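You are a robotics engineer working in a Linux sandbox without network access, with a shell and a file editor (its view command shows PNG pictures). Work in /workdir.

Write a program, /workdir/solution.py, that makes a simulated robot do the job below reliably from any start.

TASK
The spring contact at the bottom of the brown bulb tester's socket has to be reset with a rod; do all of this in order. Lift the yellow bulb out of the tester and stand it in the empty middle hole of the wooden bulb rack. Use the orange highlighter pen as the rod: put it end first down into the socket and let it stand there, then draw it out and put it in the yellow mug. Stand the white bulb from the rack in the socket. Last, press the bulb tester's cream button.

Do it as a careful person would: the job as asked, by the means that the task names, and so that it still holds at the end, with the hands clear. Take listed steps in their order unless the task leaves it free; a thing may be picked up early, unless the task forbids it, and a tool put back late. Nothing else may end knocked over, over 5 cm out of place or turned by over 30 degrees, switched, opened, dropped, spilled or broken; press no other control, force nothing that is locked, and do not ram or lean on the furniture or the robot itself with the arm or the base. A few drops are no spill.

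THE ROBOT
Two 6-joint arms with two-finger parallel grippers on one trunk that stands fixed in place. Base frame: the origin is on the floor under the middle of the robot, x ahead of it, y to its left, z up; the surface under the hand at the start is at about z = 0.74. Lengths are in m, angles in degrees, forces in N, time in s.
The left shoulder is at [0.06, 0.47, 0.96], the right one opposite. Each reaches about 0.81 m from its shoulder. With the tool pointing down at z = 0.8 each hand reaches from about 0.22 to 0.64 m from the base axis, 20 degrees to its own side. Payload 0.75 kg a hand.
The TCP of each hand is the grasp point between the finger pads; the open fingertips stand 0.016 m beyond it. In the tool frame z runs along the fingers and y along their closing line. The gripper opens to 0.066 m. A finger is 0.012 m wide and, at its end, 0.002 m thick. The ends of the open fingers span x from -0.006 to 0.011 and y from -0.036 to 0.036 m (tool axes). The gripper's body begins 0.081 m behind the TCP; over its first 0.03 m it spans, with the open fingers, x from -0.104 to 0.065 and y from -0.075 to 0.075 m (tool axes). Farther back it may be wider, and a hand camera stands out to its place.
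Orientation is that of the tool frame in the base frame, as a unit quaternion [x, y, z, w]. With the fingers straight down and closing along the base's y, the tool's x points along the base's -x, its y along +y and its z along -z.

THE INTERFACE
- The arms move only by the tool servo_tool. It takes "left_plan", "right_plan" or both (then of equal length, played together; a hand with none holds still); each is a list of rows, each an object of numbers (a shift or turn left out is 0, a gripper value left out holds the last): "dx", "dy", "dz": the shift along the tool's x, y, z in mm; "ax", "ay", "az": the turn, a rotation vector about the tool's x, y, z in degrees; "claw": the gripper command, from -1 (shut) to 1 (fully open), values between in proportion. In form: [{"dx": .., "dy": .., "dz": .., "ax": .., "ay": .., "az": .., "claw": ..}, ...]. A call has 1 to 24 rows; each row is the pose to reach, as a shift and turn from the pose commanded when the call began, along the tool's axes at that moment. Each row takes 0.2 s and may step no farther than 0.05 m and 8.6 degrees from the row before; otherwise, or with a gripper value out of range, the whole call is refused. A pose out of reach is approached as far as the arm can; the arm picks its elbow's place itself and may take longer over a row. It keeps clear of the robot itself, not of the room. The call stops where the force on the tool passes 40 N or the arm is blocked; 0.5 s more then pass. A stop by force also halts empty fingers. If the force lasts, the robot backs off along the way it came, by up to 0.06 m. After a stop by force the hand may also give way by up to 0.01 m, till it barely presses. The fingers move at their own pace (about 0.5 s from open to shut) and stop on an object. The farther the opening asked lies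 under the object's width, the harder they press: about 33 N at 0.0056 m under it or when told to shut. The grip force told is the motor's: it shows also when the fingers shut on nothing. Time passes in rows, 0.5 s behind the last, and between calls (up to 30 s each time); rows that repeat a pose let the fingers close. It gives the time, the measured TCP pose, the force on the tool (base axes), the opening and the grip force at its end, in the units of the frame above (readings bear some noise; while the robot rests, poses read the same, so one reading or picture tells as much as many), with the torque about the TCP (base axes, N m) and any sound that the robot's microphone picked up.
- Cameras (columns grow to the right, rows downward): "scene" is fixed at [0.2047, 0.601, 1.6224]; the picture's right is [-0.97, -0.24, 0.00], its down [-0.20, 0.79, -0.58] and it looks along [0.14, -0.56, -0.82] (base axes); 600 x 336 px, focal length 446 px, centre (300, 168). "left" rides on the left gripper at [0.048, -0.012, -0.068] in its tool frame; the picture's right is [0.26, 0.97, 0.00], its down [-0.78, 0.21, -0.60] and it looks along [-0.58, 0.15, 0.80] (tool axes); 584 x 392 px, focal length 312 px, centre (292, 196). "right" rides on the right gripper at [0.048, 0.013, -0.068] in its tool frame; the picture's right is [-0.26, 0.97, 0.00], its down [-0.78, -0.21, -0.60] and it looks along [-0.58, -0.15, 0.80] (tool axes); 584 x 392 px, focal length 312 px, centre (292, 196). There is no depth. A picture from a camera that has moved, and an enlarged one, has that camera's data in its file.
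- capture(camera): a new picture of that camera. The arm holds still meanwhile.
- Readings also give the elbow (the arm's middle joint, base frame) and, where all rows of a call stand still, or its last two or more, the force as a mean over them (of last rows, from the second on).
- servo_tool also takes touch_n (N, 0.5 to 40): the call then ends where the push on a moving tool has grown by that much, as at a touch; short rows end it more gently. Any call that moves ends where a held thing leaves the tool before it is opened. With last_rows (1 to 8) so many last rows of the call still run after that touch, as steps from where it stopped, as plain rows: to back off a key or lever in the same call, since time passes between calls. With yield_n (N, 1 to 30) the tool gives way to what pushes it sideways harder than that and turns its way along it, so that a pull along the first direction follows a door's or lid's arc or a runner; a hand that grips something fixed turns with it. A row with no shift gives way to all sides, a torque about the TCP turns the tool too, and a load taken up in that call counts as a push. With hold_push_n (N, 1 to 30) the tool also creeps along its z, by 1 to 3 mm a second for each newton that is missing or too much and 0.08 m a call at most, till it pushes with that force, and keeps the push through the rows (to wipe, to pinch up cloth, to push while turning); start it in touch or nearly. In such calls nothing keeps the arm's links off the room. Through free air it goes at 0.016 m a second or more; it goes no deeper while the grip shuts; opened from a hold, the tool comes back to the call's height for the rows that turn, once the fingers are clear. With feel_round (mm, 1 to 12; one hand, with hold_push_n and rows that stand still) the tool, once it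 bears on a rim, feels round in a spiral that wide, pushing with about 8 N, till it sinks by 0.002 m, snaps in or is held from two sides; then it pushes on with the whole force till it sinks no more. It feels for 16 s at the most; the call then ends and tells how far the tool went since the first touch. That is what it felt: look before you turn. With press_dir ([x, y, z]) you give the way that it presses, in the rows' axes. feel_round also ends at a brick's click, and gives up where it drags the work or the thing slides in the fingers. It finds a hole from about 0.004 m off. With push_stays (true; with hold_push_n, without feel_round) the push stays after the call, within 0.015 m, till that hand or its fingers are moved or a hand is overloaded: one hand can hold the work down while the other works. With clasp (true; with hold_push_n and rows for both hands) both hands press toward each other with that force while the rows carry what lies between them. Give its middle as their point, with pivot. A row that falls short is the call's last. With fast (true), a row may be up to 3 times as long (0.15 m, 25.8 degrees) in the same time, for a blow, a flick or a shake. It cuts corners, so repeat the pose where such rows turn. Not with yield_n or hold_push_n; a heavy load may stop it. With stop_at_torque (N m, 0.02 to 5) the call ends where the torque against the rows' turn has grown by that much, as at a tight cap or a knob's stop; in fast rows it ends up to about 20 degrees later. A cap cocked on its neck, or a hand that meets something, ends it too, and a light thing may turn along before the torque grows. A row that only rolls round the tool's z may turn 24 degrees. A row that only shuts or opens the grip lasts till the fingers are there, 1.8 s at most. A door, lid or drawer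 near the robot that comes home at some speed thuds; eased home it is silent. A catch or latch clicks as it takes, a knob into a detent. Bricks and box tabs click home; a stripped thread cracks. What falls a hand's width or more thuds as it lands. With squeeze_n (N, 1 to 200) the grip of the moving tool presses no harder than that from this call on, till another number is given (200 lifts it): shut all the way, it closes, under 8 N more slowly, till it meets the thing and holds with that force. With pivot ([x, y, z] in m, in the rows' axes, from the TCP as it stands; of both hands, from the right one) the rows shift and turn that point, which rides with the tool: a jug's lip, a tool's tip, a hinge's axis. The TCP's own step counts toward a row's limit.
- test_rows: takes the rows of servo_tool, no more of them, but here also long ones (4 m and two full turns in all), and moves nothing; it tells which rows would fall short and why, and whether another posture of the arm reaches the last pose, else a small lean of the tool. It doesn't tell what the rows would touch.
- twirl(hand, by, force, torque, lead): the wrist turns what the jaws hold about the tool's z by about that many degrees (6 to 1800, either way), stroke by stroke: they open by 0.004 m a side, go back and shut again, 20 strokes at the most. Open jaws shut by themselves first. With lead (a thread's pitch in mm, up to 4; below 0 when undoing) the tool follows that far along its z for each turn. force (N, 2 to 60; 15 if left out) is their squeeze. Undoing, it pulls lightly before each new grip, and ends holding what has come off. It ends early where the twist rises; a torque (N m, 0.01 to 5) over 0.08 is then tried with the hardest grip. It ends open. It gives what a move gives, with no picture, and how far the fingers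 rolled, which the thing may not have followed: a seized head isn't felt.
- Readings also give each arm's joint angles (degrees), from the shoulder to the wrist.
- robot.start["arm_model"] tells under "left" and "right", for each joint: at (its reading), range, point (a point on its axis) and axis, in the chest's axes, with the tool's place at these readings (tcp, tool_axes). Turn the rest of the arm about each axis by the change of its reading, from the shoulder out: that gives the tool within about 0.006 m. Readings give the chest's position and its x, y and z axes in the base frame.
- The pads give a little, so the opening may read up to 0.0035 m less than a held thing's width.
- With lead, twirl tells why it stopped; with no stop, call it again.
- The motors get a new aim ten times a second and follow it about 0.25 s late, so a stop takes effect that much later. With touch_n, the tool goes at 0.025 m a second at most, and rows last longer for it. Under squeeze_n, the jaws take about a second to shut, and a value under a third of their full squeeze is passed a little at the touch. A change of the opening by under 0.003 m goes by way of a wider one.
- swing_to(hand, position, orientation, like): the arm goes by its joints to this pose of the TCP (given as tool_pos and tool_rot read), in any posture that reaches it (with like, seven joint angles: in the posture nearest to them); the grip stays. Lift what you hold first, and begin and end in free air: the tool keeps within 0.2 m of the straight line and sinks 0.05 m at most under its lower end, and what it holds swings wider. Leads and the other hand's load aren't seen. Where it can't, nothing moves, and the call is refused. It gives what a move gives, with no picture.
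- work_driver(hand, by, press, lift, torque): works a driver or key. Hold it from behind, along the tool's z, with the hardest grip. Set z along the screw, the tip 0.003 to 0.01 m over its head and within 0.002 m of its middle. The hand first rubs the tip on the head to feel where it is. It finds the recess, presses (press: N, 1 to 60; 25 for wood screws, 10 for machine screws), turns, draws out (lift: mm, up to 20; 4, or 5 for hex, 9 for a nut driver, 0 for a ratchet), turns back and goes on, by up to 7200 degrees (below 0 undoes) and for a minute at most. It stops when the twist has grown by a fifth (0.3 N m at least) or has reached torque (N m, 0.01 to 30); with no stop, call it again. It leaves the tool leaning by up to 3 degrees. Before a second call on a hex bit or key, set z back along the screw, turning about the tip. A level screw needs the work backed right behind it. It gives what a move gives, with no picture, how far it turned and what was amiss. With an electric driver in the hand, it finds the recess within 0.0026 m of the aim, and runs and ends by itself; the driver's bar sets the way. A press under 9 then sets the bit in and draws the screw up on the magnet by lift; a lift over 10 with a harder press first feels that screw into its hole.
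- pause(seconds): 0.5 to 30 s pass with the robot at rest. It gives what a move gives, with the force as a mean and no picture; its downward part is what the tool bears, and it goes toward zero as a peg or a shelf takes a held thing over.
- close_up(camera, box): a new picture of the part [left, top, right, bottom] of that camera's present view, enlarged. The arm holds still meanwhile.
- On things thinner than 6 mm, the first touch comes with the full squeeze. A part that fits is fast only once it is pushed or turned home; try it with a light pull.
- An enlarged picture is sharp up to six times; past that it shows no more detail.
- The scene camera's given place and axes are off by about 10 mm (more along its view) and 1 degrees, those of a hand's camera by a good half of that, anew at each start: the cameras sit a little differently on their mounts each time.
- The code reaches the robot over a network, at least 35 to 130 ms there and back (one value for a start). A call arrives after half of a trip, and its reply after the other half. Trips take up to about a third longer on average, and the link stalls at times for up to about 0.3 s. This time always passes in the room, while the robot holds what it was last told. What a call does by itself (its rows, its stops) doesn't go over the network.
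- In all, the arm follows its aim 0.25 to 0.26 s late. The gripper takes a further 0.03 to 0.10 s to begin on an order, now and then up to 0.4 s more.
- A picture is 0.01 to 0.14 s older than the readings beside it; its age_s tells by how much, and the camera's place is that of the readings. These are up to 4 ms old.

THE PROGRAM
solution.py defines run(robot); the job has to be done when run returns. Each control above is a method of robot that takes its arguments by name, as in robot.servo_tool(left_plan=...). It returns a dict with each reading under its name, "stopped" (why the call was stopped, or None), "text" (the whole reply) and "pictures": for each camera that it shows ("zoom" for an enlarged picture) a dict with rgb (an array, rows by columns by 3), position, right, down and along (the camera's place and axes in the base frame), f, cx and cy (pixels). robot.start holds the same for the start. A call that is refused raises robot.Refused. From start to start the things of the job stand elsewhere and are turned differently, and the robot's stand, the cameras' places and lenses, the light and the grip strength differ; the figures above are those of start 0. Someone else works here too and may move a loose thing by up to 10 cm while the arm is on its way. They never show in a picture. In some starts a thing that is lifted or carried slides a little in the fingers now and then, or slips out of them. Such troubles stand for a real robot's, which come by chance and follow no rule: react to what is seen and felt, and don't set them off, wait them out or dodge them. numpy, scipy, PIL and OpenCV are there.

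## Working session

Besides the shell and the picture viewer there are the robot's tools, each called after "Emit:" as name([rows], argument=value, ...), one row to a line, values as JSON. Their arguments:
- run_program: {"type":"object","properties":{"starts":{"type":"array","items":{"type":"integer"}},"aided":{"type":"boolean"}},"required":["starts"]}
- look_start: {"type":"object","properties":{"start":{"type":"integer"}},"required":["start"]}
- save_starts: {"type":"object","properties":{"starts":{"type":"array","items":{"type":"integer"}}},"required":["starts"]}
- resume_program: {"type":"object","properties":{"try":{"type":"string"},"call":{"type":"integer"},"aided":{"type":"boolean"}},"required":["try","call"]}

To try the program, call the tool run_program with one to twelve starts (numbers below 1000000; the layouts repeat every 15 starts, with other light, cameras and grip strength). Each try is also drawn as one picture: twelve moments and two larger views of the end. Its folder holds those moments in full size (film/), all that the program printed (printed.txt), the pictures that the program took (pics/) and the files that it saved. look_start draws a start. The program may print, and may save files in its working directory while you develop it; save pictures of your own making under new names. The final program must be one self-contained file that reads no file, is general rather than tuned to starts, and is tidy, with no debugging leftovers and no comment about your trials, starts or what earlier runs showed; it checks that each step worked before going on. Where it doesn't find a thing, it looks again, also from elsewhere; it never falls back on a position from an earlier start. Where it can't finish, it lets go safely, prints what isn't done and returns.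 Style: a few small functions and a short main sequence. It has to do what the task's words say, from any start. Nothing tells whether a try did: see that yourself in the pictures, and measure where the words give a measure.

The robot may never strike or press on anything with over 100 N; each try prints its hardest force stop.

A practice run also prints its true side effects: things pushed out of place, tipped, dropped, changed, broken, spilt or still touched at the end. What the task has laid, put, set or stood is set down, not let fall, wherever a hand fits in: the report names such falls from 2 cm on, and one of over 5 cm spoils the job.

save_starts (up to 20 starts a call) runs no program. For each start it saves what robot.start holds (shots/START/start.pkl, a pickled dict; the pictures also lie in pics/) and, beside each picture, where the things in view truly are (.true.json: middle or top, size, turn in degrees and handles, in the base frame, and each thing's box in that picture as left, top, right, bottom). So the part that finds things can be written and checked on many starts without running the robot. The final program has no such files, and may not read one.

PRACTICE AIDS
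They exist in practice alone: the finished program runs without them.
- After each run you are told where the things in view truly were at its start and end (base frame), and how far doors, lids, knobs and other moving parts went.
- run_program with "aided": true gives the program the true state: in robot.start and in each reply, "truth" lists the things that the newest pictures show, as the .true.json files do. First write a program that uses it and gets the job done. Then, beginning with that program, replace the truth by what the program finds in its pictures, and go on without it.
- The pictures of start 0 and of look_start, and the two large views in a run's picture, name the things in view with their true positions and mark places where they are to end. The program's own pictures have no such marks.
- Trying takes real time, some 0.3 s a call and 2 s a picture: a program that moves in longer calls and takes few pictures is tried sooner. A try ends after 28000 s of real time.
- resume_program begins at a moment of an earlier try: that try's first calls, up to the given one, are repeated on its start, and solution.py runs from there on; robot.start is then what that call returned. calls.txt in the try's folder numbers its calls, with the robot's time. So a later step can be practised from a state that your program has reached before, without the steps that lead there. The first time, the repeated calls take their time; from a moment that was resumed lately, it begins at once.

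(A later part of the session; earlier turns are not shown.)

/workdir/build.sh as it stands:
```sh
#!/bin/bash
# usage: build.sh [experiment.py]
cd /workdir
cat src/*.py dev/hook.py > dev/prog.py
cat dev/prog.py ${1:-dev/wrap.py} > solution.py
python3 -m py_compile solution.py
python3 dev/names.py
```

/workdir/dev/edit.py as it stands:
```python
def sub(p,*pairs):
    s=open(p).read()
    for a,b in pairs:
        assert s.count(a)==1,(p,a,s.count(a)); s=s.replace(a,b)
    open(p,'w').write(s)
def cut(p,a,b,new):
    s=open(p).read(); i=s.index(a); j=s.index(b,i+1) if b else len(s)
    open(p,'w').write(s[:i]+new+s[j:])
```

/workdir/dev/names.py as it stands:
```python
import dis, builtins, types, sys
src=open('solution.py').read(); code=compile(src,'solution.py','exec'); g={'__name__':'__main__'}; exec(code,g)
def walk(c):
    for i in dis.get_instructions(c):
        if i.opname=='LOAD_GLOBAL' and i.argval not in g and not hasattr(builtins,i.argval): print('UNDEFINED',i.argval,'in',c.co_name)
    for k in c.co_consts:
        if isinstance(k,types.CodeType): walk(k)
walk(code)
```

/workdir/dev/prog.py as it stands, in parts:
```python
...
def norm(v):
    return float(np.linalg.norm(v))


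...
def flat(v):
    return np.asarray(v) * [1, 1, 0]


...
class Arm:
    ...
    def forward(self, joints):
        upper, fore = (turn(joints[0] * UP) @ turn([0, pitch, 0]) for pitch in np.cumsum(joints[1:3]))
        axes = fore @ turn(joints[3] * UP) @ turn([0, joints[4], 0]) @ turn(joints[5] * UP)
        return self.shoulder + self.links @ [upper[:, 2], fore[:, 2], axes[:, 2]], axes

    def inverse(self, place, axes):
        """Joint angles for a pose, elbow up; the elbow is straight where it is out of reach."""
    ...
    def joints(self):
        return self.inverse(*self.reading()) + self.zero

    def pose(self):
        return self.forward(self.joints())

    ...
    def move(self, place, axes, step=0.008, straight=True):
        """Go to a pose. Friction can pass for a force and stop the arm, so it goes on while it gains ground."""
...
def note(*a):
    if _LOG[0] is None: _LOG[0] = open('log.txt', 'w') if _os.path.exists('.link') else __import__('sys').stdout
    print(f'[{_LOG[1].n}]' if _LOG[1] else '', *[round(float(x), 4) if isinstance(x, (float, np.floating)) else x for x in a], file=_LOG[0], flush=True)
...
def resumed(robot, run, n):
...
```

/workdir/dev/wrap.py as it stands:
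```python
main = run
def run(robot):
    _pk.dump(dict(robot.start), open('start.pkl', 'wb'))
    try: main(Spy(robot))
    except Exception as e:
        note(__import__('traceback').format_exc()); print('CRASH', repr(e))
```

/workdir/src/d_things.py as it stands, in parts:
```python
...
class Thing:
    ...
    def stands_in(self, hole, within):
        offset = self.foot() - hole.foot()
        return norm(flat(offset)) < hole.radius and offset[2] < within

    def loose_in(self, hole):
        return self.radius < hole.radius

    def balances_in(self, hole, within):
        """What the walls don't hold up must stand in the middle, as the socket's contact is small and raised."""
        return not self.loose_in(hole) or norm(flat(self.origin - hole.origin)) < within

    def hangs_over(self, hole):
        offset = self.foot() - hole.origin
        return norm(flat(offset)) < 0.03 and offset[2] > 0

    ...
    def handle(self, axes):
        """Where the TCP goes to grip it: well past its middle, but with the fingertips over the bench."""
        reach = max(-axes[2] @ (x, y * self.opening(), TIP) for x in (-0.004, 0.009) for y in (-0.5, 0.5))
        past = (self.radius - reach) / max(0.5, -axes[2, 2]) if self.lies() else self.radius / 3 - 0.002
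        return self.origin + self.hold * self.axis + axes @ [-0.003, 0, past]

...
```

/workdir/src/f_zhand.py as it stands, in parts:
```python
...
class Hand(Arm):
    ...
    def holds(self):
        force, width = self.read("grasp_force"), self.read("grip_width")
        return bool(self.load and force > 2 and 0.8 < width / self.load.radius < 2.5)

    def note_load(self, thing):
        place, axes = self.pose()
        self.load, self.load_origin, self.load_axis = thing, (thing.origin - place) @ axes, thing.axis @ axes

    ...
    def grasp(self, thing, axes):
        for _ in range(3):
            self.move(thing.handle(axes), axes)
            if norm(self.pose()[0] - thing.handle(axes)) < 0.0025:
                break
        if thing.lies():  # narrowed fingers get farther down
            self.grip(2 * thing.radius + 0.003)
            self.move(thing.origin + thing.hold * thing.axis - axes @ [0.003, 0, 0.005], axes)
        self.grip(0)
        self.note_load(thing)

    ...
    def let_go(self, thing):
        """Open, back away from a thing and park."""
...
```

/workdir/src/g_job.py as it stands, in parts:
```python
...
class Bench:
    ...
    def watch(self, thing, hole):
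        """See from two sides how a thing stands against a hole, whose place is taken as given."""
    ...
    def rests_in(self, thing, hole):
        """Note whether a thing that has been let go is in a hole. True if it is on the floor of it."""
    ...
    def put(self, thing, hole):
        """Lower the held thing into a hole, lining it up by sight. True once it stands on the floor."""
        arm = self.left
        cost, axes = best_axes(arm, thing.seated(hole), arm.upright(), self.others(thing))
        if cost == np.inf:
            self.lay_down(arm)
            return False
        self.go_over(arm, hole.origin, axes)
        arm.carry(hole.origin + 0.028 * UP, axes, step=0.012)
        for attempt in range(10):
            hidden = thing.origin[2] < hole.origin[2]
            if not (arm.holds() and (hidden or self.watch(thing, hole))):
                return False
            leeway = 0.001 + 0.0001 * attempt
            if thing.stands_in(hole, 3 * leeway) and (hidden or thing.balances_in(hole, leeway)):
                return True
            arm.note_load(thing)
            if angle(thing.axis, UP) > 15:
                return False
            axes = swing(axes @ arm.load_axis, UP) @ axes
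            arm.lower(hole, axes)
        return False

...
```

```bash
cd /workdir; python3 - <<'E'
import sys; sys.path.insert(0,'dev')
from edit import sub,cut
cut('src/d_things.py','    def balances_in','    def hangs_over','''    def hidden_in(self, hole):
        return self.origin[2] < hole.origin[2]

    def may_stay_in(self, hole, tries):
        """Whether it can be let go, judged less strictly with each try.

        Close walls guide a thing down its last millimetres. A loose one that stands out of its hole
        must be in the middle of it, as the socket's contact is small and raised.
        """
        if not self.loose_in(hole):
            return self.stands_in(hole, min(0.002 * tries, 0.011))
        leeway = 0.001 + 0.0001 * tries
        steady = self.hidden_in(hole) or norm(flat(self.origin - hole.origin)) < leeway
        return steady and self.stands_in(hole, 3 * leeway)

''')
sub('src/g_job.py',('''            hidden = thing.origin[2] < hole.origin[2]
            if not (arm.holds() and (hidden or self.watch(thing, hole))):
                return False
            leeway = 0.001 + 0.0001 * attempt
            if thing.stands_in(hole, 3 * leeway) and (hidden or thing.balances_in(hole, leeway)):
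''','''            if not (arm.holds() and (thing.hidden_in(hole) or self.watch(thing, hole))):
                return False
            if thing.may_stay_in(hole, attempt):
'''))
sub('src/f_zhand.py',('''        for _ in range(3):
            self.move(thing.handle(axes), axes)
            if norm(self.pose()[0] - thing.handle(axes)) < 0.0025:
                break
''','''        aim = thing.handle(axes)
        for _ in range(4):
            self.move(aim, axes)
            miss = thing.handle(axes) - self.pose()[0]
            if norm(miss) < 0.0025:
                break
            aim[2] = max(aim[2] + 0.7 * miss[2], thing.handle(axes)[2])
'''))
E
cat > dev/e61.py <<'E'
def run(robot):
    robot, b = resumed(robot, '037_start159', 129); arm = b.left; thing, hole = b.yellow, b.cup
    b.right.aim = b.right.forward(b.right.joints() + b.right.sag - b.right.zero)
    b.watch(thing, hole); arm.note_load(thing)
    p, a = arm.pose(); arm.aim = arm.forward(arm.inverse(p - [.003, -.002, .010], a) + arm.sag - arm.zero)
    note([thing.may_stay_in(hole, k) for k in range(7)])
    arm.let_go(thing); b.rests_in(thing, hole)
E
./build.sh dev/e61.py
```

```text
(no output)
```

Emit:
resume_program(try="036_start159", call=157, aided=true)

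```text
start 159: the program ran to its end; ended at 302 s after 20 calls; force stops 0; side effects: none; picture: runs/039_start159/film.png
truly, at the start (base frame, m): yellow light bulb middle [0.68, 0.15, 0.849], turned -90.0 degrees; bulb rack middle cup top [0.5, -0.05, 0.75], turned -90.0 degrees; highlighter middle [0.284, 0.067, 0.748], turned -180.0 degrees; bulb tester socket top [0.68, 0.15, 0.795], turned -90.0 degrees; mug middle [0.331, 0.19, 0.787], turned 92.0 degrees; white light bulb middle [0.5, 0.025, 0.804], turned -90.0 degrees; bulb tester test button middle [0.62, 0.11, 0.793], slid to -0.0 (shut 0.0, open 0.003); blue light bulb middle [0.5, -0.125, 0.804], turned -90.0 degrees; bulb rack middle [0.5, -0.05, 0.753], turned -90.0 degrees; D battery middle [0.485, 0.225, 0.759], turned -90.0 degrees; battery tester test button middle [0.487, 0.372, 0.771], slid to -0.0 (shut 0.0, open 0.003); rechargeable AA battery middle [0.475, 0.295, 0.751], turned -90.0 degrees; rechargeable AA battery middle [0.498, 0.295, 0.751], turned -90.0 degrees; tape rewinder lid middle [0.654, -0.09, 0.811], turned to -0.0 degrees (shut 0.0, open 100.0); battery tester plus contact middle [0.543, 0.367, 0.78], slid to -0.0 (shut 0.0, open 0.001); teal nine volt battery middle [0.485, 0.145, 0.752], turned -90.0 degrees
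truly, at the end (base frame, m): yellow light bulb middle [0.508, -0.054, 0.804], turned -112.0 degrees; bulb rack middle cup top [0.508, -0.054, 0.75], turned -88.0 degrees; highlighter middle [0.284, 0.067, 0.748], turned -180.0 degrees; bulb tester socket top [0.68, 0.15, 0.795], turned -90.0 degrees; mug middle [0.331, 0.19, 0.787], turned 92.0 degrees; white light bulb middle [0.505, 0.021, 0.804], turned -88.0 degrees; bulb tester test button middle [0.62, 0.11, 0.793], slid to -0.0 (shut 0.0, open 0.003); blue light bulb middle [0.511, -0.129, 0.804], turned -88.0 degrees; bulb rack middle [0.508, -0.054, 0.753], turned -88.0 degrees; battery tester test button middle [0.487, 0.372, 0.771], slid to -0.0 (shut 0.0, open 0.003); tape rewinder lid middle [0.654, -0.09, 0.811], turned to -0.0 degrees (shut 0.0, open 100.0); rechargeable AA battery middle [0.475, 0.295, 0.751], turned -90.0 degrees; bulk tape eraser middle [0.65, -0.355, 0.776], turned -90.0 degrees; battery tester plus contact middle [0.543, 0.367, 0.78], slid to -0.0 (shut 0.0, open 0.001); battery tester sliding contact middle [0.543, 0.438, 0.783], slid to 0.0 (shut 0.0, open 0.02); rechargeable AA battery middle [0.498, 0.295, 0.751], turned -90.0 degrees
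truly, parts that move: bulb tester test button slides from 0 (shut) to 3 (open) mm: -0 at the start, -0 to -0 on the way, -0 at the end; battery tester test button slides from 0 (shut) to 3 (open) mm: -0 at the start, -0 to -0 on the way, -0 at the end; tape rewinder lid turns from 0 (shut) to 100 (open) degrees: -0 at the start, -0 to -0 on the way, -0 at the end; battery tester plus contact slides from 0 (shut) to 1 (open) mm: -0 at the start, -0 to -0 on the way, -0 at the end; battery tester sliding contact slides from 0 (shut) to 20 (open) mm: 0 at the start, 0 to 0 on the way, 0 at the end
```

```bash
cd /workdir; cat runs/039_start159/log.txt | cut -c1-200
```

```text
[132]   spot rack's middle hole 1 [ 6.7 -3.8  1. ] 0.0 0.52
[136]   spot rack's middle hole 1 [10.5 -4.4 -0. ] 0.0 0.51
[136]   spot yellow bulb 2 [-0.3 -0.6  4.7] 0.5 0.37
[136] watch [ 1.5  0.4 -7.9] 2.6029 True ([0.0, -1.0, -8.0], 1) 51.5
[136] [np.False_, np.False_, np.False_, np.False_, np.False_, np.True_, np.True_]
[137]   width 0.0659
[145]   spot rack's middle hole 1 [11.4 -5.   0.5] 0.0 0.52
[149]   spot rack's middle hole 1 [ 7.2 -3.4  0.9] 0.0 0.51
[149]   spot yellow bulb 2 [-0.4  0.1 -0.8] 0.2 0.53
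[149] watch [ -0.2  -0.  -16.8] 0.181 True ([0.0, 0.0, -16.0], 0) 65.9
[149] RESTS yellow bulb rack's middle hole True True
```

```bash
cd /workdir; ./build.sh
```

```text
(no output)
```

Emit:
run_program(starts=[159,168,169,170,171,173,174,175,176,177,178,179])

```text
start 159: the program ran to its end; ended at 764 s after 400 calls; force stops 0; side effects: none; picture: runs/040_start159/film.png
truly, at the start (base frame, m): yellow light bulb middle [0.68, 0.15, 0.849], turned -90.0 degrees; bulb rack middle cup top [0.5, -0.05, 0.75], turned -90.0 degrees; highlighter middle [0.284, 0.067, 0.748], turned -180.0 degrees; bulb tester socket top [0.68, 0.15, 0.795], turned -90.0 degrees; mug middle [0.331, 0.19, 0.787], turned 92.0 degrees; white light bulb middle [0.5, 0.025, 0.804], turned -90.0 degrees; bulb tester test button middle [0.62, 0.11, 0.793], slid to -0.0 (shut 0.0, open 0.003); blue light bulb middle [0.5, -0.125, 0.804], turned -90.0 degrees; bulb rack middle [0.5, -0.05, 0.753], turned -90.0 degrees; D battery middle [0.485, 0.225, 0.759], turned -90.0 degrees; battery tester test button middle [0.487, 0.372, 0.771], slid to -0.0 (shut 0.0, open 0.003); rechargeable AA battery middle [0.475, 0.295, 0.751], turned -90.0 degrees; rechargeable AA battery middle [0.498, 0.295, 0.751], turned -90.0 degrees; tape rewinder lid middle [0.654, -0.09, 0.811], turned to -0.0 degrees (shut 0.0, open 100.0); battery tester plus contact middle [0.543, 0.367, 0.78], slid to -0.0 (shut 0.0, open 0.001); teal nine volt battery middle [0.485, 0.145, 0.752], turned -90.0 degrees
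truly, at the end (base frame, m): yellow light bulb middle [0.5, -0.051, 0.804], turned -111.0 degrees; bulb rack middle cup top [0.5, -0.051, 0.75], turned -89.0 degrees; highlighter middle [0.33, 0.172, 0.808], turned -95.0 degrees; bulb tester socket top [0.68, 0.15, 0.795], turned -90.0 degrees; mug middle [0.331, 0.19, 0.787], turned 92.0 degrees; white light bulb middle [0.68, 0.149, 0.849], turned -29.0 degrees; bulb tester test button middle [0.62, 0.11, 0.793], slid to -0.0 (shut 0.0, open 0.003); blue light bulb middle [0.501, -0.126, 0.804], turned -89.0 degrees; bulb rack middle [0.5, -0.051, 0.753], turned -89.0 degrees; teal nine volt battery middle [0.485, 0.145, 0.752], turned -90.0 degrees; video tape middle [0.505, -0.395, 0.777], turned -93.0 degrees; AA battery middle [0.52, 0.145, 0.751], turned -90.0 degrees; D battery middle [0.485, 0.225, 0.759], turned -90.0 degrees; video tape middle [0.505, -0.395, 0.752], turned -88.0 degrees; AA battery middle [0.542, 0.145, 0.751], turned -90.0 degrees; battery tray middle [0.51, 0.215, 0.75], turned -90.0 degrees
truly, parts that move: bulb tester test button slides from 0 (shut) to 3 (open) mm: -0 at the start, -0 to 3 on the way, -0 at the end; battery tester test button slides from 0 (shut) to 3 (open) mm: -0 at the start, -0 to -0 on the way, -0 at the end; tape rewinder lid turns from 0 (shut) to 100 (open) degrees: -0 at the start, -0 to -0 on the way, -0 at the end; battery tester plus contact slides from 0 (shut) to 1 (open) mm: -0 at the start, -0 to -0 on the way, -0 at the end; battery tester sliding contact slides from 0 (shut) to 20 (open) mm: 0 at the start, 0 to 0 on the way, 0 at the end; computer tower disc tray slides from 0 (shut) to 140 (open) mm: 0 at the start, 0 to 0 on the way, 0 at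 the end; battery charger start button slides from 0 (shut) to 3 (open) mm: -0 at the start, -0 to -0 on the way, -0 at the end; smoke alarm battery door turns from 0 (shut) to 100 (open) degrees: -0 at the start, -0 to -0 on the way, -0 at the end

start 168: the program ran to its end; ended at 643 s after 340 calls; force stops 0; side effects: none; picture: runs/040_start168/film.png
truly, at the start (base frame, m): yellow light bulb middle [0.68, 0.15, 0.849], turned -90.0 degrees; bulb rack middle cup top [0.5, -0.05, 0.75], turned -90.0 degrees; highlighter middle [0.323, -0.084, 0.748], turned -179.0 degrees; bulb tester socket top [0.68, 0.15, 0.795], turned -90.0 degrees; mug middle [0.23, 0.282, 0.787], turned 108.0 degrees; white light bulb middle [0.5, 0.025, 0.804], turned -90.0 degrees; bulb tester test button middle [0.62, 0.11, 0.793], slid to -0.0 (shut 0.0, open 0.003); blue light bulb middle [0.5, -0.125, 0.804], turned -90.0 degrees; bulb rack middle [0.5, -0.05, 0.753], turned -90.0 degrees; D battery middle [0.485, 0.225, 0.759], turned -90.0 degrees; teal nine volt battery middle [0.485, 0.145, 0.752], turned -90.0 degrees; rechargeable AA battery middle [0.475, 0.295, 0.751], turned -90.0 degrees; battery tray middle [0.51, 0.215, 0.75], turned -90.0 degrees; AA battery middle [0.52, 0.145, 0.751], turned -90.0 degrees; rechargeable AA battery middle [0.498, 0.295, 0.751], turned -90.0 degrees; C battery middle [0.535, 0.225, 0.756], turned -90.0 degrees
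truly, at the end (base frame, m): yellow light bulb middle [0.5, -0.05, 0.804], turned -116.0 degrees; highlighter middle [0.236, 0.264, 0.808], turned -139.0 degrees; bulb tester socket top [0.68, 0.15, 0.795], turned -90.0 degrees; mug middle [0.23, 0.282, 0.787], turned 108.0 degrees; white light bulb middle [0.68, 0.149, 0.849], turned -54.0 degrees; bulb tester test button middle [0.62, 0.11, 0.793], slid to -0.0 (shut 0.0, open 0.003); blue light bulb middle [0.501, -0.125, 0.804], turned -89.0 degrees; bulb rack middle [0.5, -0.05, 0.753], turned -89.0 degrees; teal nine volt battery middle [0.485, 0.145, 0.752], turned -90.0 degrees; video tape middle [0.505, -0.395, 0.777], turned -93.0 degrees; AA battery middle [0.52, 0.145, 0.751], turned -90.0 degrees; video tape middle [0.505, -0.395, 0.752], turned -88.0 degrees; D battery middle [0.485, 0.225, 0.759], turned -90.0 degrees; AA battery middle [0.542, 0.145, 0.751], turned -90.0 degrees; battery tray middle [0.51, 0.215, 0.75], turned -90.0 degrees; bulk tape eraser erase button middle [0.572, -0.435, 0.778], slid to -0.0 (shut 0.0, open 0.003)
truly, parts that move: bulb tester test button slides from 0 (shut) to 3 (open) mm: -0 at the start, -0 to 3 on the way, -0 at the end; battery tester test button slides from 0 (shut) to 3 (open) mm: -0 at the start, -0 to -0 on the way, -0 at the end; battery tester plus contact slides from 0 (shut) to 1 (open) mm: -0 at the start, -0 to -0 on the way, -0 at the end; battery tester sliding contact slides from 0 (shut) to 20 (open) mm: 0 at the start, 0 to 0 on the way, 0 at the end; tape rewinder lid turns from 0 (shut) to 100 (open) degrees: -0 at the start, -0 to -0 on the way, -0 at the end; battery charger start button slides from 0 (shut) to 3 (open) mm: -0 at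 the start, -0 to -0 on the way, -0 at the end; smoke alarm battery door turns from 0 (shut) to 100 (open) degrees: -0 at the start, -0 to -0 on the way, -0 at the end; battery charger lid turns from 0 (shut) to 100 (open) degrees: -0 at the start, -0 to -0 on the way, -0 at the end

start 169: the program ran to its end; ended at 667 s after 339 calls; force stops 0; side effects: none; picture: runs/040_start169/film.png
truly, at the start (base frame, m): yellow light bulb middle [0.68, 0.15, 0.849], turned -90.0 degrees; bulb rack middle cup top [0.5, -0.05, 0.75], turned -90.0 degrees; highlighter middle [0.32, 0.016, 0.748], turned -4.0 degrees; bulb tester socket top [0.68, 0.15, 0.795], turned -90.0 degrees; mug middle [0.354, 0.229, 0.787], turned -158.0 degrees; white light bulb middle [0.5, 0.025, 0.804], turned -90.0 degrees; bulb tester test button middle [0.62, 0.11, 0.793], slid to -0.0 (shut 0.0, open 0.003); D battery middle [0.485, 0.225, 0.759], turned -90.0 degrees; teal nine volt battery middle [0.485, 0.145, 0.752], turned -90.0 degrees; rechargeable AA battery middle [0.475, 0.295, 0.751], turned -90.0 degrees; battery tray middle [0.51, 0.215, 0.75], turned -90.0 degrees; rechargeable AA battery middle [0.498, 0.295, 0.751], turned -90.0 degrees; C battery middle [0.535, 0.225, 0.756], turned -90.0 degrees; AA battery middle [0.52, 0.145, 0.751], turned -90.0 degrees; battery tester test button middle [0.487, 0.372, 0.771], slid to -0.0 (shut 0.0, open 0.003); blue light bulb middle [0.5, -0.125, 0.804], turned -90.0 degrees
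truly, at the end (base frame, m): yellow light bulb middle [0.499, -0.051, 0.804], turned -113.0 degrees; bulb rack middle cup top [0.499, -0.051, 0.75], turned -89.0 degrees; highlighter middle [0.371, 0.236, 0.808], turned -101.0 degrees; bulb tester socket top [0.68, 0.15, 0.795], turned -90.0 degrees; mug middle [0.354, 0.229, 0.787], turned -158.0 degrees; white light bulb middle [0.681, 0.15, 0.849], turned -22.0 degrees; bulb tester test button middle [0.62, 0.11, 0.793], slid to -0.0 (shut 0.0, open 0.003); blue light bulb middle [0.5, -0.126, 0.804], turned -89.0 degrees; bulb rack middle [0.499, -0.051, 0.753], turned -89.0 degrees; teal nine volt battery middle [0.485, 0.145, 0.752], turned -90.0 degrees; video tape middle [0.505, -0.395, 0.777], turned -93.0 degrees; smoke alarm battery door middle [0.301, -0.55, 0.777], turned to -0.0 degrees (shut 0.0, open 100.0); AA battery middle [0.52, 0.145, 0.751], turned -90.0 degrees; D battery middle [0.485, 0.225, 0.759], turned -90.0 degrees; video tape middle [0.505, -0.395, 0.752], turned -88.0 degrees; AA battery middle [0.542, 0.145, 0.751], turned -90.0 degrees
truly, parts that move: bulb tester test button slides from 0 (shut) to 3 (open) mm: -0 at the start, -0 to 3 on the way, -0 at the end; battery tester test button slides from 0 (shut) to 3 (open) mm: -0 at the start, -0 to -0 on the way, -0 at the end; battery tester plus contact slides from 0 (shut) to 1 (open) mm: -0 at the start, -0 to -0 on the way, -0 at the end; battery tester sliding contact slides from 0 (shut) to 20 (open) mm: 0 at the start, 0 to 0 on the way, 0 at the end; tape rewinder lid turns from 0 (shut) to 100 (open) degrees: -0 at the start, -0 to -0 on the way, -0 at the end; battery charger start button slides from 0 (shut) to 3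 (open) mm: -0 at the start, -0 to -0 on the way, -0 at the end; smoke alarm battery door turns from 0 (shut) to 100 (open) degrees: -0 at the start, -0 to -0 on the way, -0 at the end; battery charger lid turns from 0 (shut) to 100 (open) degrees: -0 at the start, -0 to -0 on the way, -0 at the end

start 170: the program ran to its end; ended at 630 s after 335 calls; force stops 0; side effects: none; picture: runs/040_start170/film.png
truly, at the start (base frame, m): yellow light bulb middle [0.68, 0.2, 0.849], turned -90.0 degrees; bulb rack middle cup top [0.5, 0.0, 0.75], turned -90.0 degrees; highlighter middle [0.306, 0.024, 0.748], turned -142.0 degrees; bulb tester socket top [0.68, 0.2, 0.795], turned -90.0 degrees; mug middle [0.312, 0.22, 0.787], turned 95.0 degrees; white light bulb middle [0.5, 0.075, 0.804], turned -90.0 degrees; bulb tester test button middle [0.62, 0.16, 0.793], slid to -0.0 (shut 0.0, open 0.003); blue light bulb middle [0.5, -0.075, 0.804], turned -90.0 degrees; D battery middle [0.485, 0.275, 0.759], turned -90.0 degrees; rechargeable AA battery middle [0.475, 0.345, 0.751], turned -90.0 degrees; battery tester test button middle [0.487, 0.422, 0.771], slid to -0.0 (shut 0.0, open 0.003); rechargeable AA battery middle [0.498, 0.345, 0.751], turned -90.0 degrees; battery tester plus contact middle [0.543, 0.417, 0.78], slid to -0.0 (shut 0.0, open 0.001); rechargeable AA battery middle [0.521, 0.345, 0.751], turned -90.0 degrees; teal nine volt battery middle [0.485, 0.195, 0.752], turned -90.0 degrees; C battery middle [0.535, 0.275, 0.756], turned -90.0 degrees
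truly, at the end (base frame, m): yellow light bulb middle [0.5, 0.0, 0.804], turned -118.0 degrees; bulb rack middle cup top [0.5, 0.0, 0.75], turned -90.0 degrees; highlighter middle [0.315, 0.203, 0.808], turned -139.0 degrees; bulb tester socket top [0.68, 0.2, 0.795], turned -90.0 degrees; mug middle [0.312, 0.22, 0.787], turned 95.0 degrees; white light bulb middle [0.68, 0.199, 0.849], turned -23.0 degrees; bulb tester test button middle [0.62, 0.16, 0.793], slid to -0.0 (shut 0.0, open 0.003); blue light bulb middle [0.5, -0.075, 0.804], turned -90.0 degrees; smoke alarm battery door middle [0.301, -0.5, 0.777], turned to -0.0 degrees (shut 0.0, open 100.0); bulb rack middle [0.5, 0.0, 0.753], turned -90.0 degrees; smoke alarm middle [0.3, -0.5, 0.756], turned -90.0 degrees; video tape middle [0.505, -0.345, 0.777], turned -93.0 degrees; teal nine volt battery middle [0.485, 0.195, 0.752], turned -90.0 degrees; video tape middle [0.505, -0.345, 0.752], turned -88.0 degrees; label roll middle [0.49, -0.485, 0.754], turned -90.0 degrees; AA battery middle [0.52, 0.195, 0.751], turned -90.0 degrees
truly, parts that move: bulb tester test button slides from 0 (shut) to 3 (open) mm: -0 at the start, -0 to 3 on the way, -0 at the end; battery tester test button slides from 0 (shut) to 3 (open) mm: -0 at the start, -0 to -0 on the way, -0 at the end; battery tester plus contact slides from 0 (shut) to 1 (open) mm: -0 at the start, -0 to -0 on the way, -0 at the end; battery tester sliding contact slides from 0 (shut) to 20 (open) mm: 0 at the start, 0 to 0 on the way, 0 at the end; tape rewinder lid turns from 0 (shut) to 100 (open) degrees: -0 at the start, -0 to -0 on the way, -0 at the end; smoke alarm battery door turns from 0 (shut) to 100 (open) degrees: -0 at the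 start, -0 to -0 on the way, -0 at the end; battery charger start button slides from 0 (shut) to 3 (open) mm: -0 at the start, -0 to -0 on the way, -0 at the end; bulk tape eraser erase button slides from 0 (shut) to 3 (open) mm: -0 at the start, -0 to -0 on the way, -0 at the end

start 171: the program ran to its end; ended at 700 s after 373 calls; force stops 0; side effects: none; picture: runs/040_start171/film.png
truly, at the start (base frame, m): yellow light bulb middle [0.68, 0.2, 0.849], turned -90.0 degrees; bulb rack middle cup top [0.5, 0.0, 0.75], turned -90.0 degrees; highlighter middle [0.324, 0.099, 0.748], turned -31.0 degrees; bulb tester socket top [0.68, 0.2, 0.795], turned -90.0 degrees; mug middle [0.268, 0.239, 0.787], turned -129.0 degrees; white light bulb middle [0.5, 0.075, 0.804], turned -90.0 degrees; bulb tester test button middle [0.62, 0.16, 0.793], slid to -0.0 (shut 0.0, open 0.003); blue light bulb middle [0.5, -0.075, 0.804], turned -90.0 degrees; bulb rack middle [0.5, 0.0, 0.753], turned -90.0 degrees; battery tester test button middle [0.487, 0.422, 0.771], slid to -0.0 (shut 0.0, open 0.003); battery tester plus contact middle [0.543, 0.417, 0.78], slid to -0.0 (shut 0.0, open 0.001); rechargeable AA battery middle [0.475, 0.345, 0.751], turned -90.0 degrees; battery tester sliding contact middle [0.543, 0.488, 0.783], slid to 0.0 (shut 0.0, open 0.02); rechargeable AA battery middle [0.498, 0.345, 0.751], turned -90.0 degrees; D battery middle [0.485, 0.275, 0.759], turned -90.0 degrees; battery tester middle [0.515, 0.45, 0.758], turned -90.0 degrees
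truly, at the end (base frame, m): yellow light bulb middle [0.504, 0.001, 0.804], turned -122.0 degrees; bulb rack middle cup top [0.503, 0.001, 0.75], turned -90.0 degrees; highlighter middle [0.281, 0.254, 0.808], turned 31.0 degrees; bulb tester socket top [0.68, 0.2, 0.795], turned -90.0 degrees; mug middle [0.268, 0.239, 0.787], turned -129.0 degrees; white light bulb middle [0.68, 0.199, 0.849], turned -25.0 degrees; bulb tester test button middle [0.62, 0.16, 0.793], slid to -0.0 (shut 0.0, open 0.003); blue light bulb middle [0.503, -0.074, 0.804], turned -91.0 degrees; bulb rack middle [0.503, 0.001, 0.753], turned -90.0 degrees; smoke alarm middle [0.3, -0.5, 0.756], turned -90.0 degrees; video tape middle [0.505, -0.345, 0.777], turned -93.0 degrees; teal nine volt battery middle [0.485, 0.195, 0.752], turned -90.0 degrees; video tape middle [0.505, -0.345, 0.752], turned -88.0 degrees; label roll middle [0.49, -0.485, 0.754], turned -90.0 degrees; AA battery middle [0.52, 0.195, 0.751], turned -90.0 degrees; bulk tape eraser erase button middle [0.572, -0.385, 0.778], slid to -0.0 (shut 0.0, open 0.003)
truly, parts that move: bulb tester test button slides from 0 (shut) to 3 (open) mm: -0 at the start, -0 to 3 on the way, -0 at the end; battery tester test button slides from 0 (shut) to 3 (open) mm: -0 at the start, -0 to -0 on the way, -0 at the end; battery tester plus contact slides from 0 (shut) to 1 (open) mm: -0 at the start, -0 to -0 on the way, -0 at the end; battery tester sliding contact slides from 0 (shut) to 20 (open) mm: 0 at the start, 0 to 0 on the way, 0 at the end; tape rewinder lid turns from 0 (shut) to 100 (open) degrees: -0 at the start, -0 to -0 on the way, -0 at the end; battery charger start button slides from 0 (shut) to 3 (open) mm: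 -0 at the start, -0 to -0 on the way, -0 at the end; bulk tape eraser erase button slides from 0 (shut) to 3 (open) mm: -0 at the start, -0 to -0 on the way, -0 at the end; battery charger lid turns from 0 (shut) to 100 (open) degrees: -0 at the start, -0 to -0 on the way, -0 at the end

start 173: the program ran to its end; ended at 719 s after 373 calls; force stops 0; side effects: none; picture: runs/040_start173/film.png
truly, at the start (base frame, m): yellow light bulb middle [0.68, 0.15, 0.849], turned -90.0 degrees; bulb rack middle cup top [0.5, -0.05, 0.75], turned -90.0 degrees; highlighter middle [0.227, 0.054, 0.748], turned -72.0 degrees; bulb tester socket top [0.68, 0.15, 0.795], turned -90.0 degrees; mug middle [0.336, 0.215, 0.787], turned 40.0 degrees; white light bulb middle [0.5, 0.025, 0.804], turned -90.0 degrees; bulb tester test button middle [0.62, 0.11, 0.793], slid to -0.0 (shut 0.0, open 0.003); blue light bulb middle [0.5, -0.125, 0.804], turned -90.0 degrees; bulb rack middle [0.5, -0.05, 0.753], turned -90.0 degrees; D battery middle [0.485, 0.225, 0.759], turned -90.0 degrees; rechargeable AA battery middle [0.475, 0.295, 0.751], turned -90.0 degrees; battery tester test button middle [0.487, 0.372, 0.771], slid to -0.0 (shut 0.0, open 0.003); rechargeable AA battery middle [0.498, 0.295, 0.751], turned -90.0 degrees; battery tester plus contact middle [0.543, 0.367, 0.78], slid to -0.0 (shut 0.0, open 0.001); rechargeable AA battery middle [0.521, 0.295, 0.751], turned -90.0 degrees; C battery middle [0.535, 0.225, 0.756], turned -90.0 degrees
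truly, at the end (base frame, m): yellow light bulb middle [0.502, -0.05, 0.804], turned -110.0 degrees; bulb rack middle cup top [0.502, -0.05, 0.75], turned -90.0 degrees; highlighter middle [0.322, 0.204, 0.808], turned 43.0 degrees; bulb tester socket top [0.68, 0.15, 0.795], turned -90.0 degrees; mug middle [0.336, 0.215, 0.787], turned 40.0 degrees; white light bulb middle [0.681, 0.149, 0.849], turned -50.0 degrees; bulb tester test button middle [0.62, 0.11, 0.793], slid to -0.0 (shut 0.0, open 0.003); blue light bulb middle [0.502, -0.125, 0.804], turned -90.0 degrees; bulb rack middle [0.502, -0.05, 0.753], turned -90.0 degrees; teal nine volt battery middle [0.485, 0.145, 0.752], turned -90.0 degrees; smoke alarm battery door middle [0.301, -0.55, 0.777], turned to -0.0 degrees (shut 0.0, open 100.0); video tape middle [0.505, -0.395, 0.777], turned -93.0 degrees; AA battery middle [0.52, 0.145, 0.751], turned -90.0 degrees; smoke alarm middle [0.3, -0.55, 0.756], turned -90.0 degrees; video tape middle [0.505, -0.395, 0.752], turned -88.0 degrees; D battery middle [0.485, 0.225, 0.759], turned -90.0 degrees
truly, parts that move: bulb tester test button slides from 0 (shut) to 3 (open) mm: -0 at the start, -0 to 3 on the way, -0 at the end; battery tester test button slides from 0 (shut) to 3 (open) mm: -0 at the start, -0 to -0 on the way, -0 at the end; battery tester plus contact slides from 0 (shut) to 1 (open) mm: -0 at the start, -0 to -0 on the way, -0 at the end; tape rewinder lid turns from 0 (shut) to 100 (open) degrees: -0 at the start, -0 to -0 on the way, -0 at the end; battery tester sliding contact slides from 0 (shut) to 20 (open) mm: 0 at the start, 0 to 0 on the way, 0 at the end; computer tower disc tray slides from 0 (shut) to 140 (open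) mm: 0 at the start, 0 to 0 on the way, 0 at the end; battery charger start button slides from 0 (shut) to 3 (open) mm: -0 at the start, -0 to -0 on the way, -0 at the end; smoke alarm battery door turns from 0 (shut) to 100 (open) degrees: -0 at the start, -0 to -0 on the way, -0 at the end

start 174: the program ran to its end; ended at 812 s after 430 calls; force stops 0; side effects: none; picture: runs/040_start174/film.png
truly, at the start (base frame, m): yellow light bulb middle [0.68, 0.15, 0.849], turned -90.0 degrees; bulb rack middle cup top [0.5, -0.05, 0.75], turned -90.0 degrees; highlighter middle [0.284, 0.067, 0.748], turned -180.0 degrees; bulb tester socket top [0.68, 0.15, 0.795], turned -90.0 degrees; mug middle [0.331, 0.19, 0.787], turned 92.0 degrees; white light bulb middle [0.5, 0.025, 0.804], turned -90.0 degrees; bulb tester test button middle [0.62, 0.11, 0.793], slid to -0.0 (shut 0.0, open 0.003); blue light bulb middle [0.5, -0.125, 0.804], turned -90.0 degrees; bulb rack middle [0.5, -0.05, 0.753], turned -90.0 degrees; D battery middle [0.485, 0.225, 0.759], turned -90.0 degrees; rechargeable AA battery middle [0.475, 0.295, 0.751], turned -90.0 degrees; teal nine volt battery middle [0.485, 0.145, 0.752], turned -90.0 degrees; rechargeable AA battery middle [0.498, 0.295, 0.751], turned -90.0 degrees; battery tester test button middle [0.487, 0.372, 0.771], slid to -0.0 (shut 0.0, open 0.003); battery tray middle [0.51, 0.215, 0.75], turned -90.0 degrees; C battery middle [0.535, 0.225, 0.756], turned -90.0 degrees
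truly, at the end (base frame, m): yellow light bulb middle [0.503, -0.052, 0.804], turned -109.0 degrees; bulb rack middle cup top [0.503, -0.052, 0.75], turned -90.0 degrees; highlighter middle [0.33, 0.173, 0.808], turned -97.0 degrees; bulb tester socket top [0.68, 0.15, 0.795], turned -90.0 degrees; mug middle [0.331, 0.19, 0.787], turned 92.0 degrees; white light bulb middle [0.68, 0.149, 0.849], turned -42.0 degrees; bulb tester test button middle [0.62, 0.11, 0.793], slid to -0.0 (shut 0.0, open 0.003); blue light bulb middle [0.504, -0.127, 0.804], turned -90.0 degrees; bulb rack middle [0.503, -0.052, 0.753], turned -90.0 degrees; teal nine volt battery middle [0.485, 0.145, 0.752], turned -90.0 degrees; smoke alarm battery door middle [0.301, -0.55, 0.777], turned to -0.0 degrees (shut 0.0, open 100.0); video tape middle [0.505, -0.395, 0.777], turned -93.0 degrees; AA battery middle [0.52, 0.145, 0.751], turned -90.0 degrees; smoke alarm middle [0.3, -0.55, 0.756], turned -90.0 degrees; video tape middle [0.505, -0.395, 0.752], turned -88.0 degrees; D battery middle [0.485, 0.225, 0.759], turned -90.0 degrees
truly, parts that move: bulb tester test button slides from 0 (shut) to 3 (open) mm: -0 at the start, -0 to 3 on the way, -0 at the end; battery tester test button slides from 0 (shut) to 3 (open) mm: -0 at the start, -0 to -0 on the way, -0 at the end; battery tester plus contact slides from 0 (shut) to 1 (open) mm: -0 at the start, -0 to -0 on the way, -0 at the end; battery tester sliding contact slides from 0 (shut) to 20 (open) mm: 0 at the start, 0 to 0 on the way, 0 at the end; computer tower disc tray slides from 0 (shut) to 140 (open) mm: 0 at the start, 0 to 0 on the way, 0 at the end; tape rewinder lid turns from 0 (shut) to 100 (open) degrees: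 -0 at the start, -0 to -0 on the way, -0 at the end; battery charger start button slides from 0 (shut) to 3 (open) mm: -0 at the start, -0 to -0 on the way, -0 at the end; smoke alarm battery door turns from 0 (shut) to 100 (open) degrees: -0 at the start, -0 to -0 on the way, -0 at the end

start 175: the program ran to its end; ended at 682 s after 347 calls; force stops 0; side effects: none; picture: runs/040_start175/film.png
truly, at the start (base frame, m): yellow light bulb middle [0.68, 0.15, 0.849], turned -90.0 degrees; bulb rack middle cup top [0.5, -0.05, 0.75], turned -90.0 degrees; highlighter middle [0.37, -0.09, 0.748], turned 167.0 degrees; bulb tester socket top [0.68, 0.15, 0.795], turned -90.0 degrees; mug middle [0.282, 0.224, 0.787], turned -169.0 degrees; white light bulb middle [0.5, 0.025, 0.804], turned -90.0 degrees; bulb tester test button middle [0.62, 0.11, 0.793], slid to -0.0 (shut 0.0, open 0.003); blue light bulb middle [0.5, -0.125, 0.804], turned -90.0 degrees; bulb rack middle [0.5, -0.05, 0.753], turned -90.0 degrees; D battery middle [0.485, 0.225, 0.759], turned -90.0 degrees; teal nine volt battery middle [0.485, 0.145, 0.752], turned -90.0 degrees; rechargeable AA battery middle [0.475, 0.295, 0.751], turned -90.0 degrees; battery tray middle [0.51, 0.215, 0.75], turned -90.0 degrees; AA battery middle [0.52, 0.145, 0.751], turned -90.0 degrees; rechargeable AA battery middle [0.498, 0.295, 0.751], turned -90.0 degrees; C battery middle [0.535, 0.225, 0.756], turned -90.0 degrees
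truly, at the end (base frame, m): yellow light bulb middle [0.501, -0.051, 0.804], turned -110.0 degrees; bulb rack middle cup top [0.501, -0.051, 0.75], turned -90.0 degrees; highlighter middle [0.3, 0.227, 0.808], turned -130.0 degrees; bulb tester socket top [0.68, 0.15, 0.795], turned -90.0 degrees; mug middle [0.282, 0.224, 0.787], turned -169.0 degrees; white light bulb middle [0.681, 0.15, 0.849], turned -37.0 degrees; bulb tester test button middle [0.62, 0.11, 0.793], slid to -0.0 (shut 0.0, open 0.003); blue light bulb middle [0.501, -0.126, 0.804], turned -90.0 degrees; bulb rack middle [0.501, -0.051, 0.753], turned -90.0 degrees; teal nine volt battery middle [0.485, 0.145, 0.752], turned -90.0 degrees; smoke alarm battery door middle [0.301, -0.55, 0.777], turned to -0.0 degrees (shut 0.0, open 100.0); video tape middle [0.505, -0.395, 0.777], turned -93.0 degrees; AA battery middle [0.52, 0.145, 0.751], turned -90.0 degrees; smoke alarm middle [0.3, -0.55, 0.756], turned -90.0 degrees; video tape middle [0.505, -0.395, 0.752], turned -88.0 degrees; D battery middle [0.485, 0.225, 0.759], turned -90.0 degrees
truly, parts that move: bulb tester test button slides from 0 (shut) to 3 (open) mm: -0 at the start, -0 to 3 on the way, -0 at the end; battery tester test button slides from 0 (shut) to 3 (open) mm: -0 at the start, -0 to -0 on the way, -0 at the end; battery tester plus contact slides from 0 (shut) to 1 (open) mm: -0 at the start, -0 to -0 on the way, -0 at the end; battery tester sliding contact slides from 0 (shut) to 20 (open) mm: 0 at the start, 0 to 0 on the way, 0 at the end; computer tower disc tray slides from 0 (shut) to 140 (open) mm: 0 at the start, 0 to 0 on the way, 0 at the end; tape rewinder lid turns from 0 (shut) to 100 (open) degrees: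 -0 at the start, -0 to -0 on the way, -0 at the end; battery charger start button slides from 0 (shut) to 3 (open) mm: -0 at the start, -0 to -0 on the way, -0 at the end; smoke alarm battery door turns from 0 (shut) to 100 (open) degrees: -0 at the start, -0 to -0 on the way, -0 at the end

start 176: the program ran to its end; ended at 726 s after 384 calls; force stops 0; side effects: none; picture: runs/040_start176/film.png
truly, at the start (base frame, m): yellow light bulb middle [0.68, 0.15, 0.849], turned -90.0 degrees; bulb rack middle cup top [0.5, -0.05, 0.75], turned -90.0 degrees; highlighter middle [0.265, 0.001, 0.748], turned -148.0 degrees; bulb tester socket top [0.68, 0.15, 0.795], turned -90.0 degrees; mug middle [0.246, 0.29, 0.787], turned -34.0 degrees; white light bulb middle [0.5, 0.025, 0.804], turned -90.0 degrees; bulb tester test button middle [0.62, 0.11, 0.793], slid to -0.0 (shut 0.0, open 0.003); blue light bulb middle [0.5, -0.125, 0.804], turned -90.0 degrees; battery tester test button middle [0.487, 0.372, 0.771], slid to -0.0 (shut 0.0, open 0.003); D battery middle [0.485, 0.225, 0.759], turned -90.0 degrees; rechargeable AA battery middle [0.475, 0.295, 0.751], turned -90.0 degrees; rechargeable AA battery middle [0.498, 0.295, 0.751], turned -90.0 degrees; battery tester plus contact middle [0.543, 0.367, 0.78], slid to -0.0 (shut 0.0, open 0.001); rechargeable AA battery middle [0.521, 0.295, 0.751], turned -90.0 degrees; C battery middle [0.535, 0.225, 0.756], turned -90.0 degrees; rechargeable AA battery middle [0.544, 0.295, 0.751], turned -90.0 degrees
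truly, at the end (base frame, m): yellow light bulb middle [0.501, -0.05, 0.804], turned -112.0 degrees; bulb rack middle cup top [0.501, -0.05, 0.75], turned -90.0 degrees; highlighter middle [0.232, 0.3, 0.808], turned 27.0 degrees; bulb tester socket top [0.68, 0.15, 0.795], turned -90.0 degrees; mug middle [0.246, 0.29, 0.787], turned -34.0 degrees; white light bulb middle [0.68, 0.149, 0.849], turned -24.0 degrees; bulb tester test button middle [0.62, 0.11, 0.793], slid to -0.0 (shut 0.0, open 0.003); blue light bulb middle [0.501, -0.125, 0.804], turned -90.0 degrees; bulb rack middle [0.501, -0.05, 0.753], turned -90.0 degrees; teal nine volt battery middle [0.485, 0.145, 0.752], turned -90.0 degrees; video tape middle [0.505, -0.395, 0.777], turned -93.0 degrees; smoke alarm battery door middle [0.301, -0.55, 0.777], turned to -0.0 degrees (shut 0.0, open 100.0); AA battery middle [0.52, 0.145, 0.751], turned -90.0 degrees; D battery middle [0.485, 0.225, 0.759], turned -90.0 degrees; video tape middle [0.505, -0.395, 0.752], turned -88.0 degrees; smoke alarm middle [0.3, -0.55, 0.756], turned -90.0 degrees
truly, parts that move: bulb tester test button slides from 0 (shut) to 3 (open) mm: -0 at the start, -0 to 3 on the way, -0 at the end; battery tester test button slides from 0 (shut) to 3 (open) mm: -0 at the start, -0 to -0 on the way, -0 at the end; battery tester plus contact slides from 0 (shut) to 1 (open) mm: -0 at the start, -0 to -0 on the way, -0 at the end; battery tester sliding contact slides from 0 (shut) to 20 (open) mm: 0 at the start, 0 to 0 on the way, 0 at the end; tape rewinder lid turns from 0 (shut) to 100 (open) degrees: -0 at the start, -0 to -0 on the way, -0 at the end; battery charger start button slides from 0 (shut) to 3 (open)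 mm: -0 at the start, -0 to -0 on the way, -0 at the end; smoke alarm battery door turns from 0 (shut) to 100 (open) degrees: -0 at the start, -0 to -0 on the way, -0 at the end; battery charger lid turns from 0 (shut) to 100 (open) degrees: -0 at the start, -0 to -0 on the way, -0 at the end

start 177: the program ran to its end; ended at 643 s after 349 calls; force stops 0; side effects: none; picture: runs/040_start177/film.png
truly, at the start (base frame, m): yellow light bulb middle [0.68, 0.15, 0.849], turned -90.0 degrees; bulb rack middle cup top [0.5, -0.05, 0.75], turned -90.0 degrees; highlighter middle [0.255, 0.049, 0.748], turned 153.0 degrees; bulb tester socket top [0.68, 0.15, 0.795], turned -90.0 degrees; mug middle [0.368, 0.242, 0.787], turned 69.0 degrees; white light bulb middle [0.5, 0.025, 0.804], turned -90.0 degrees; bulb tester test button middle [0.62, 0.11, 0.793], slid to -0.0 (shut 0.0, open 0.003); blue light bulb middle [0.5, -0.125, 0.804], turned -90.0 degrees; bulb rack middle [0.5, -0.05, 0.753], turned -90.0 degrees; D battery middle [0.485, 0.225, 0.759], turned -90.0 degrees; rechargeable AA battery middle [0.475, 0.295, 0.751], turned -90.0 degrees; teal nine volt battery middle [0.485, 0.145, 0.752], turned -90.0 degrees; battery tester test button middle [0.487, 0.372, 0.771], slid to -0.0 (shut 0.0, open 0.003); rechargeable AA battery middle [0.498, 0.295, 0.751], turned -90.0 degrees; battery tray middle [0.51, 0.215, 0.75], turned -90.0 degrees; C battery middle [0.535, 0.225, 0.756], turned -90.0 degrees
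truly, at the end (base frame, m): yellow light bulb middle [0.501, -0.05, 0.804], turned -114.0 degrees; bulb rack middle cup top [0.501, -0.05, 0.75], turned -90.0 degrees; highlighter middle [0.362, 0.225, 0.808], turned 39.0 degrees; bulb tester socket top [0.68, 0.15, 0.795], turned -90.0 degrees; mug middle [0.368, 0.242, 0.787], turned 69.0 degrees; white light bulb middle [0.68, 0.149, 0.849], turned -36.0 degrees; bulb tester test button middle [0.62, 0.11, 0.793], slid to -0.0 (shut 0.0, open 0.003); blue light bulb middle [0.501, -0.125, 0.804], turned -90.0 degrees; teal nine volt battery middle [0.485, 0.145, 0.752], turned -90.0 degrees; bulb rack middle [0.501, -0.05, 0.753], turned -90.0 degrees; video tape middle [0.505, -0.395, 0.777], turned -93.0 degrees; smoke alarm battery door middle [0.301, -0.55, 0.777], turned to -0.0 degrees (shut 0.0, open 100.0); AA battery middle [0.52, 0.145, 0.751], turned -90.0 degrees; video tape middle [0.505, -0.395, 0.752], turned -88.0 degrees; smoke alarm middle [0.3, -0.55, 0.756], turned -90.0 degrees; D battery middle [0.485, 0.225, 0.759], turned -90.0 degrees
truly, parts that move: bulb tester test button slides from 0 (shut) to 3 (open) mm: -0 at the start, -0 to 3 on the way, -0 at the end; battery tester test button slides from 0 (shut) to 3 (open) mm: -0 at the start, -0 to -0 on the way, -0 at the end; battery tester plus contact slides from 0 (shut) to 1 (open) mm: -0 at the start, -0 to -0 on the way, -0 at the end; battery tester sliding contact slides from 0 (shut) to 20 (open) mm: 0 at the start, 0 to 0 on the way, 0 at the end; tape rewinder lid turns from 0 (shut) to 100 (open) degrees: -0 at the start, -0 to -0 on the way, -0 at the end; battery charger start button slides from 0 (shut) to 3 (open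) mm: -0 at the start, -0 to -0 on the way, -0 at the end; smoke alarm battery door turns from 0 (shut) to 100 (open) degrees: -0 at the start, -0 to -0 on the way, -0 at the end; battery charger lid turns from 0 (shut) to 100 (open) degrees: -0 at the start, -0 to -0 on the way, -0 at the end

start 178: the program ran to its end; ended at 711 s after 374 calls; force stops 0; side effects: none; picture: runs/040_start178/film.png
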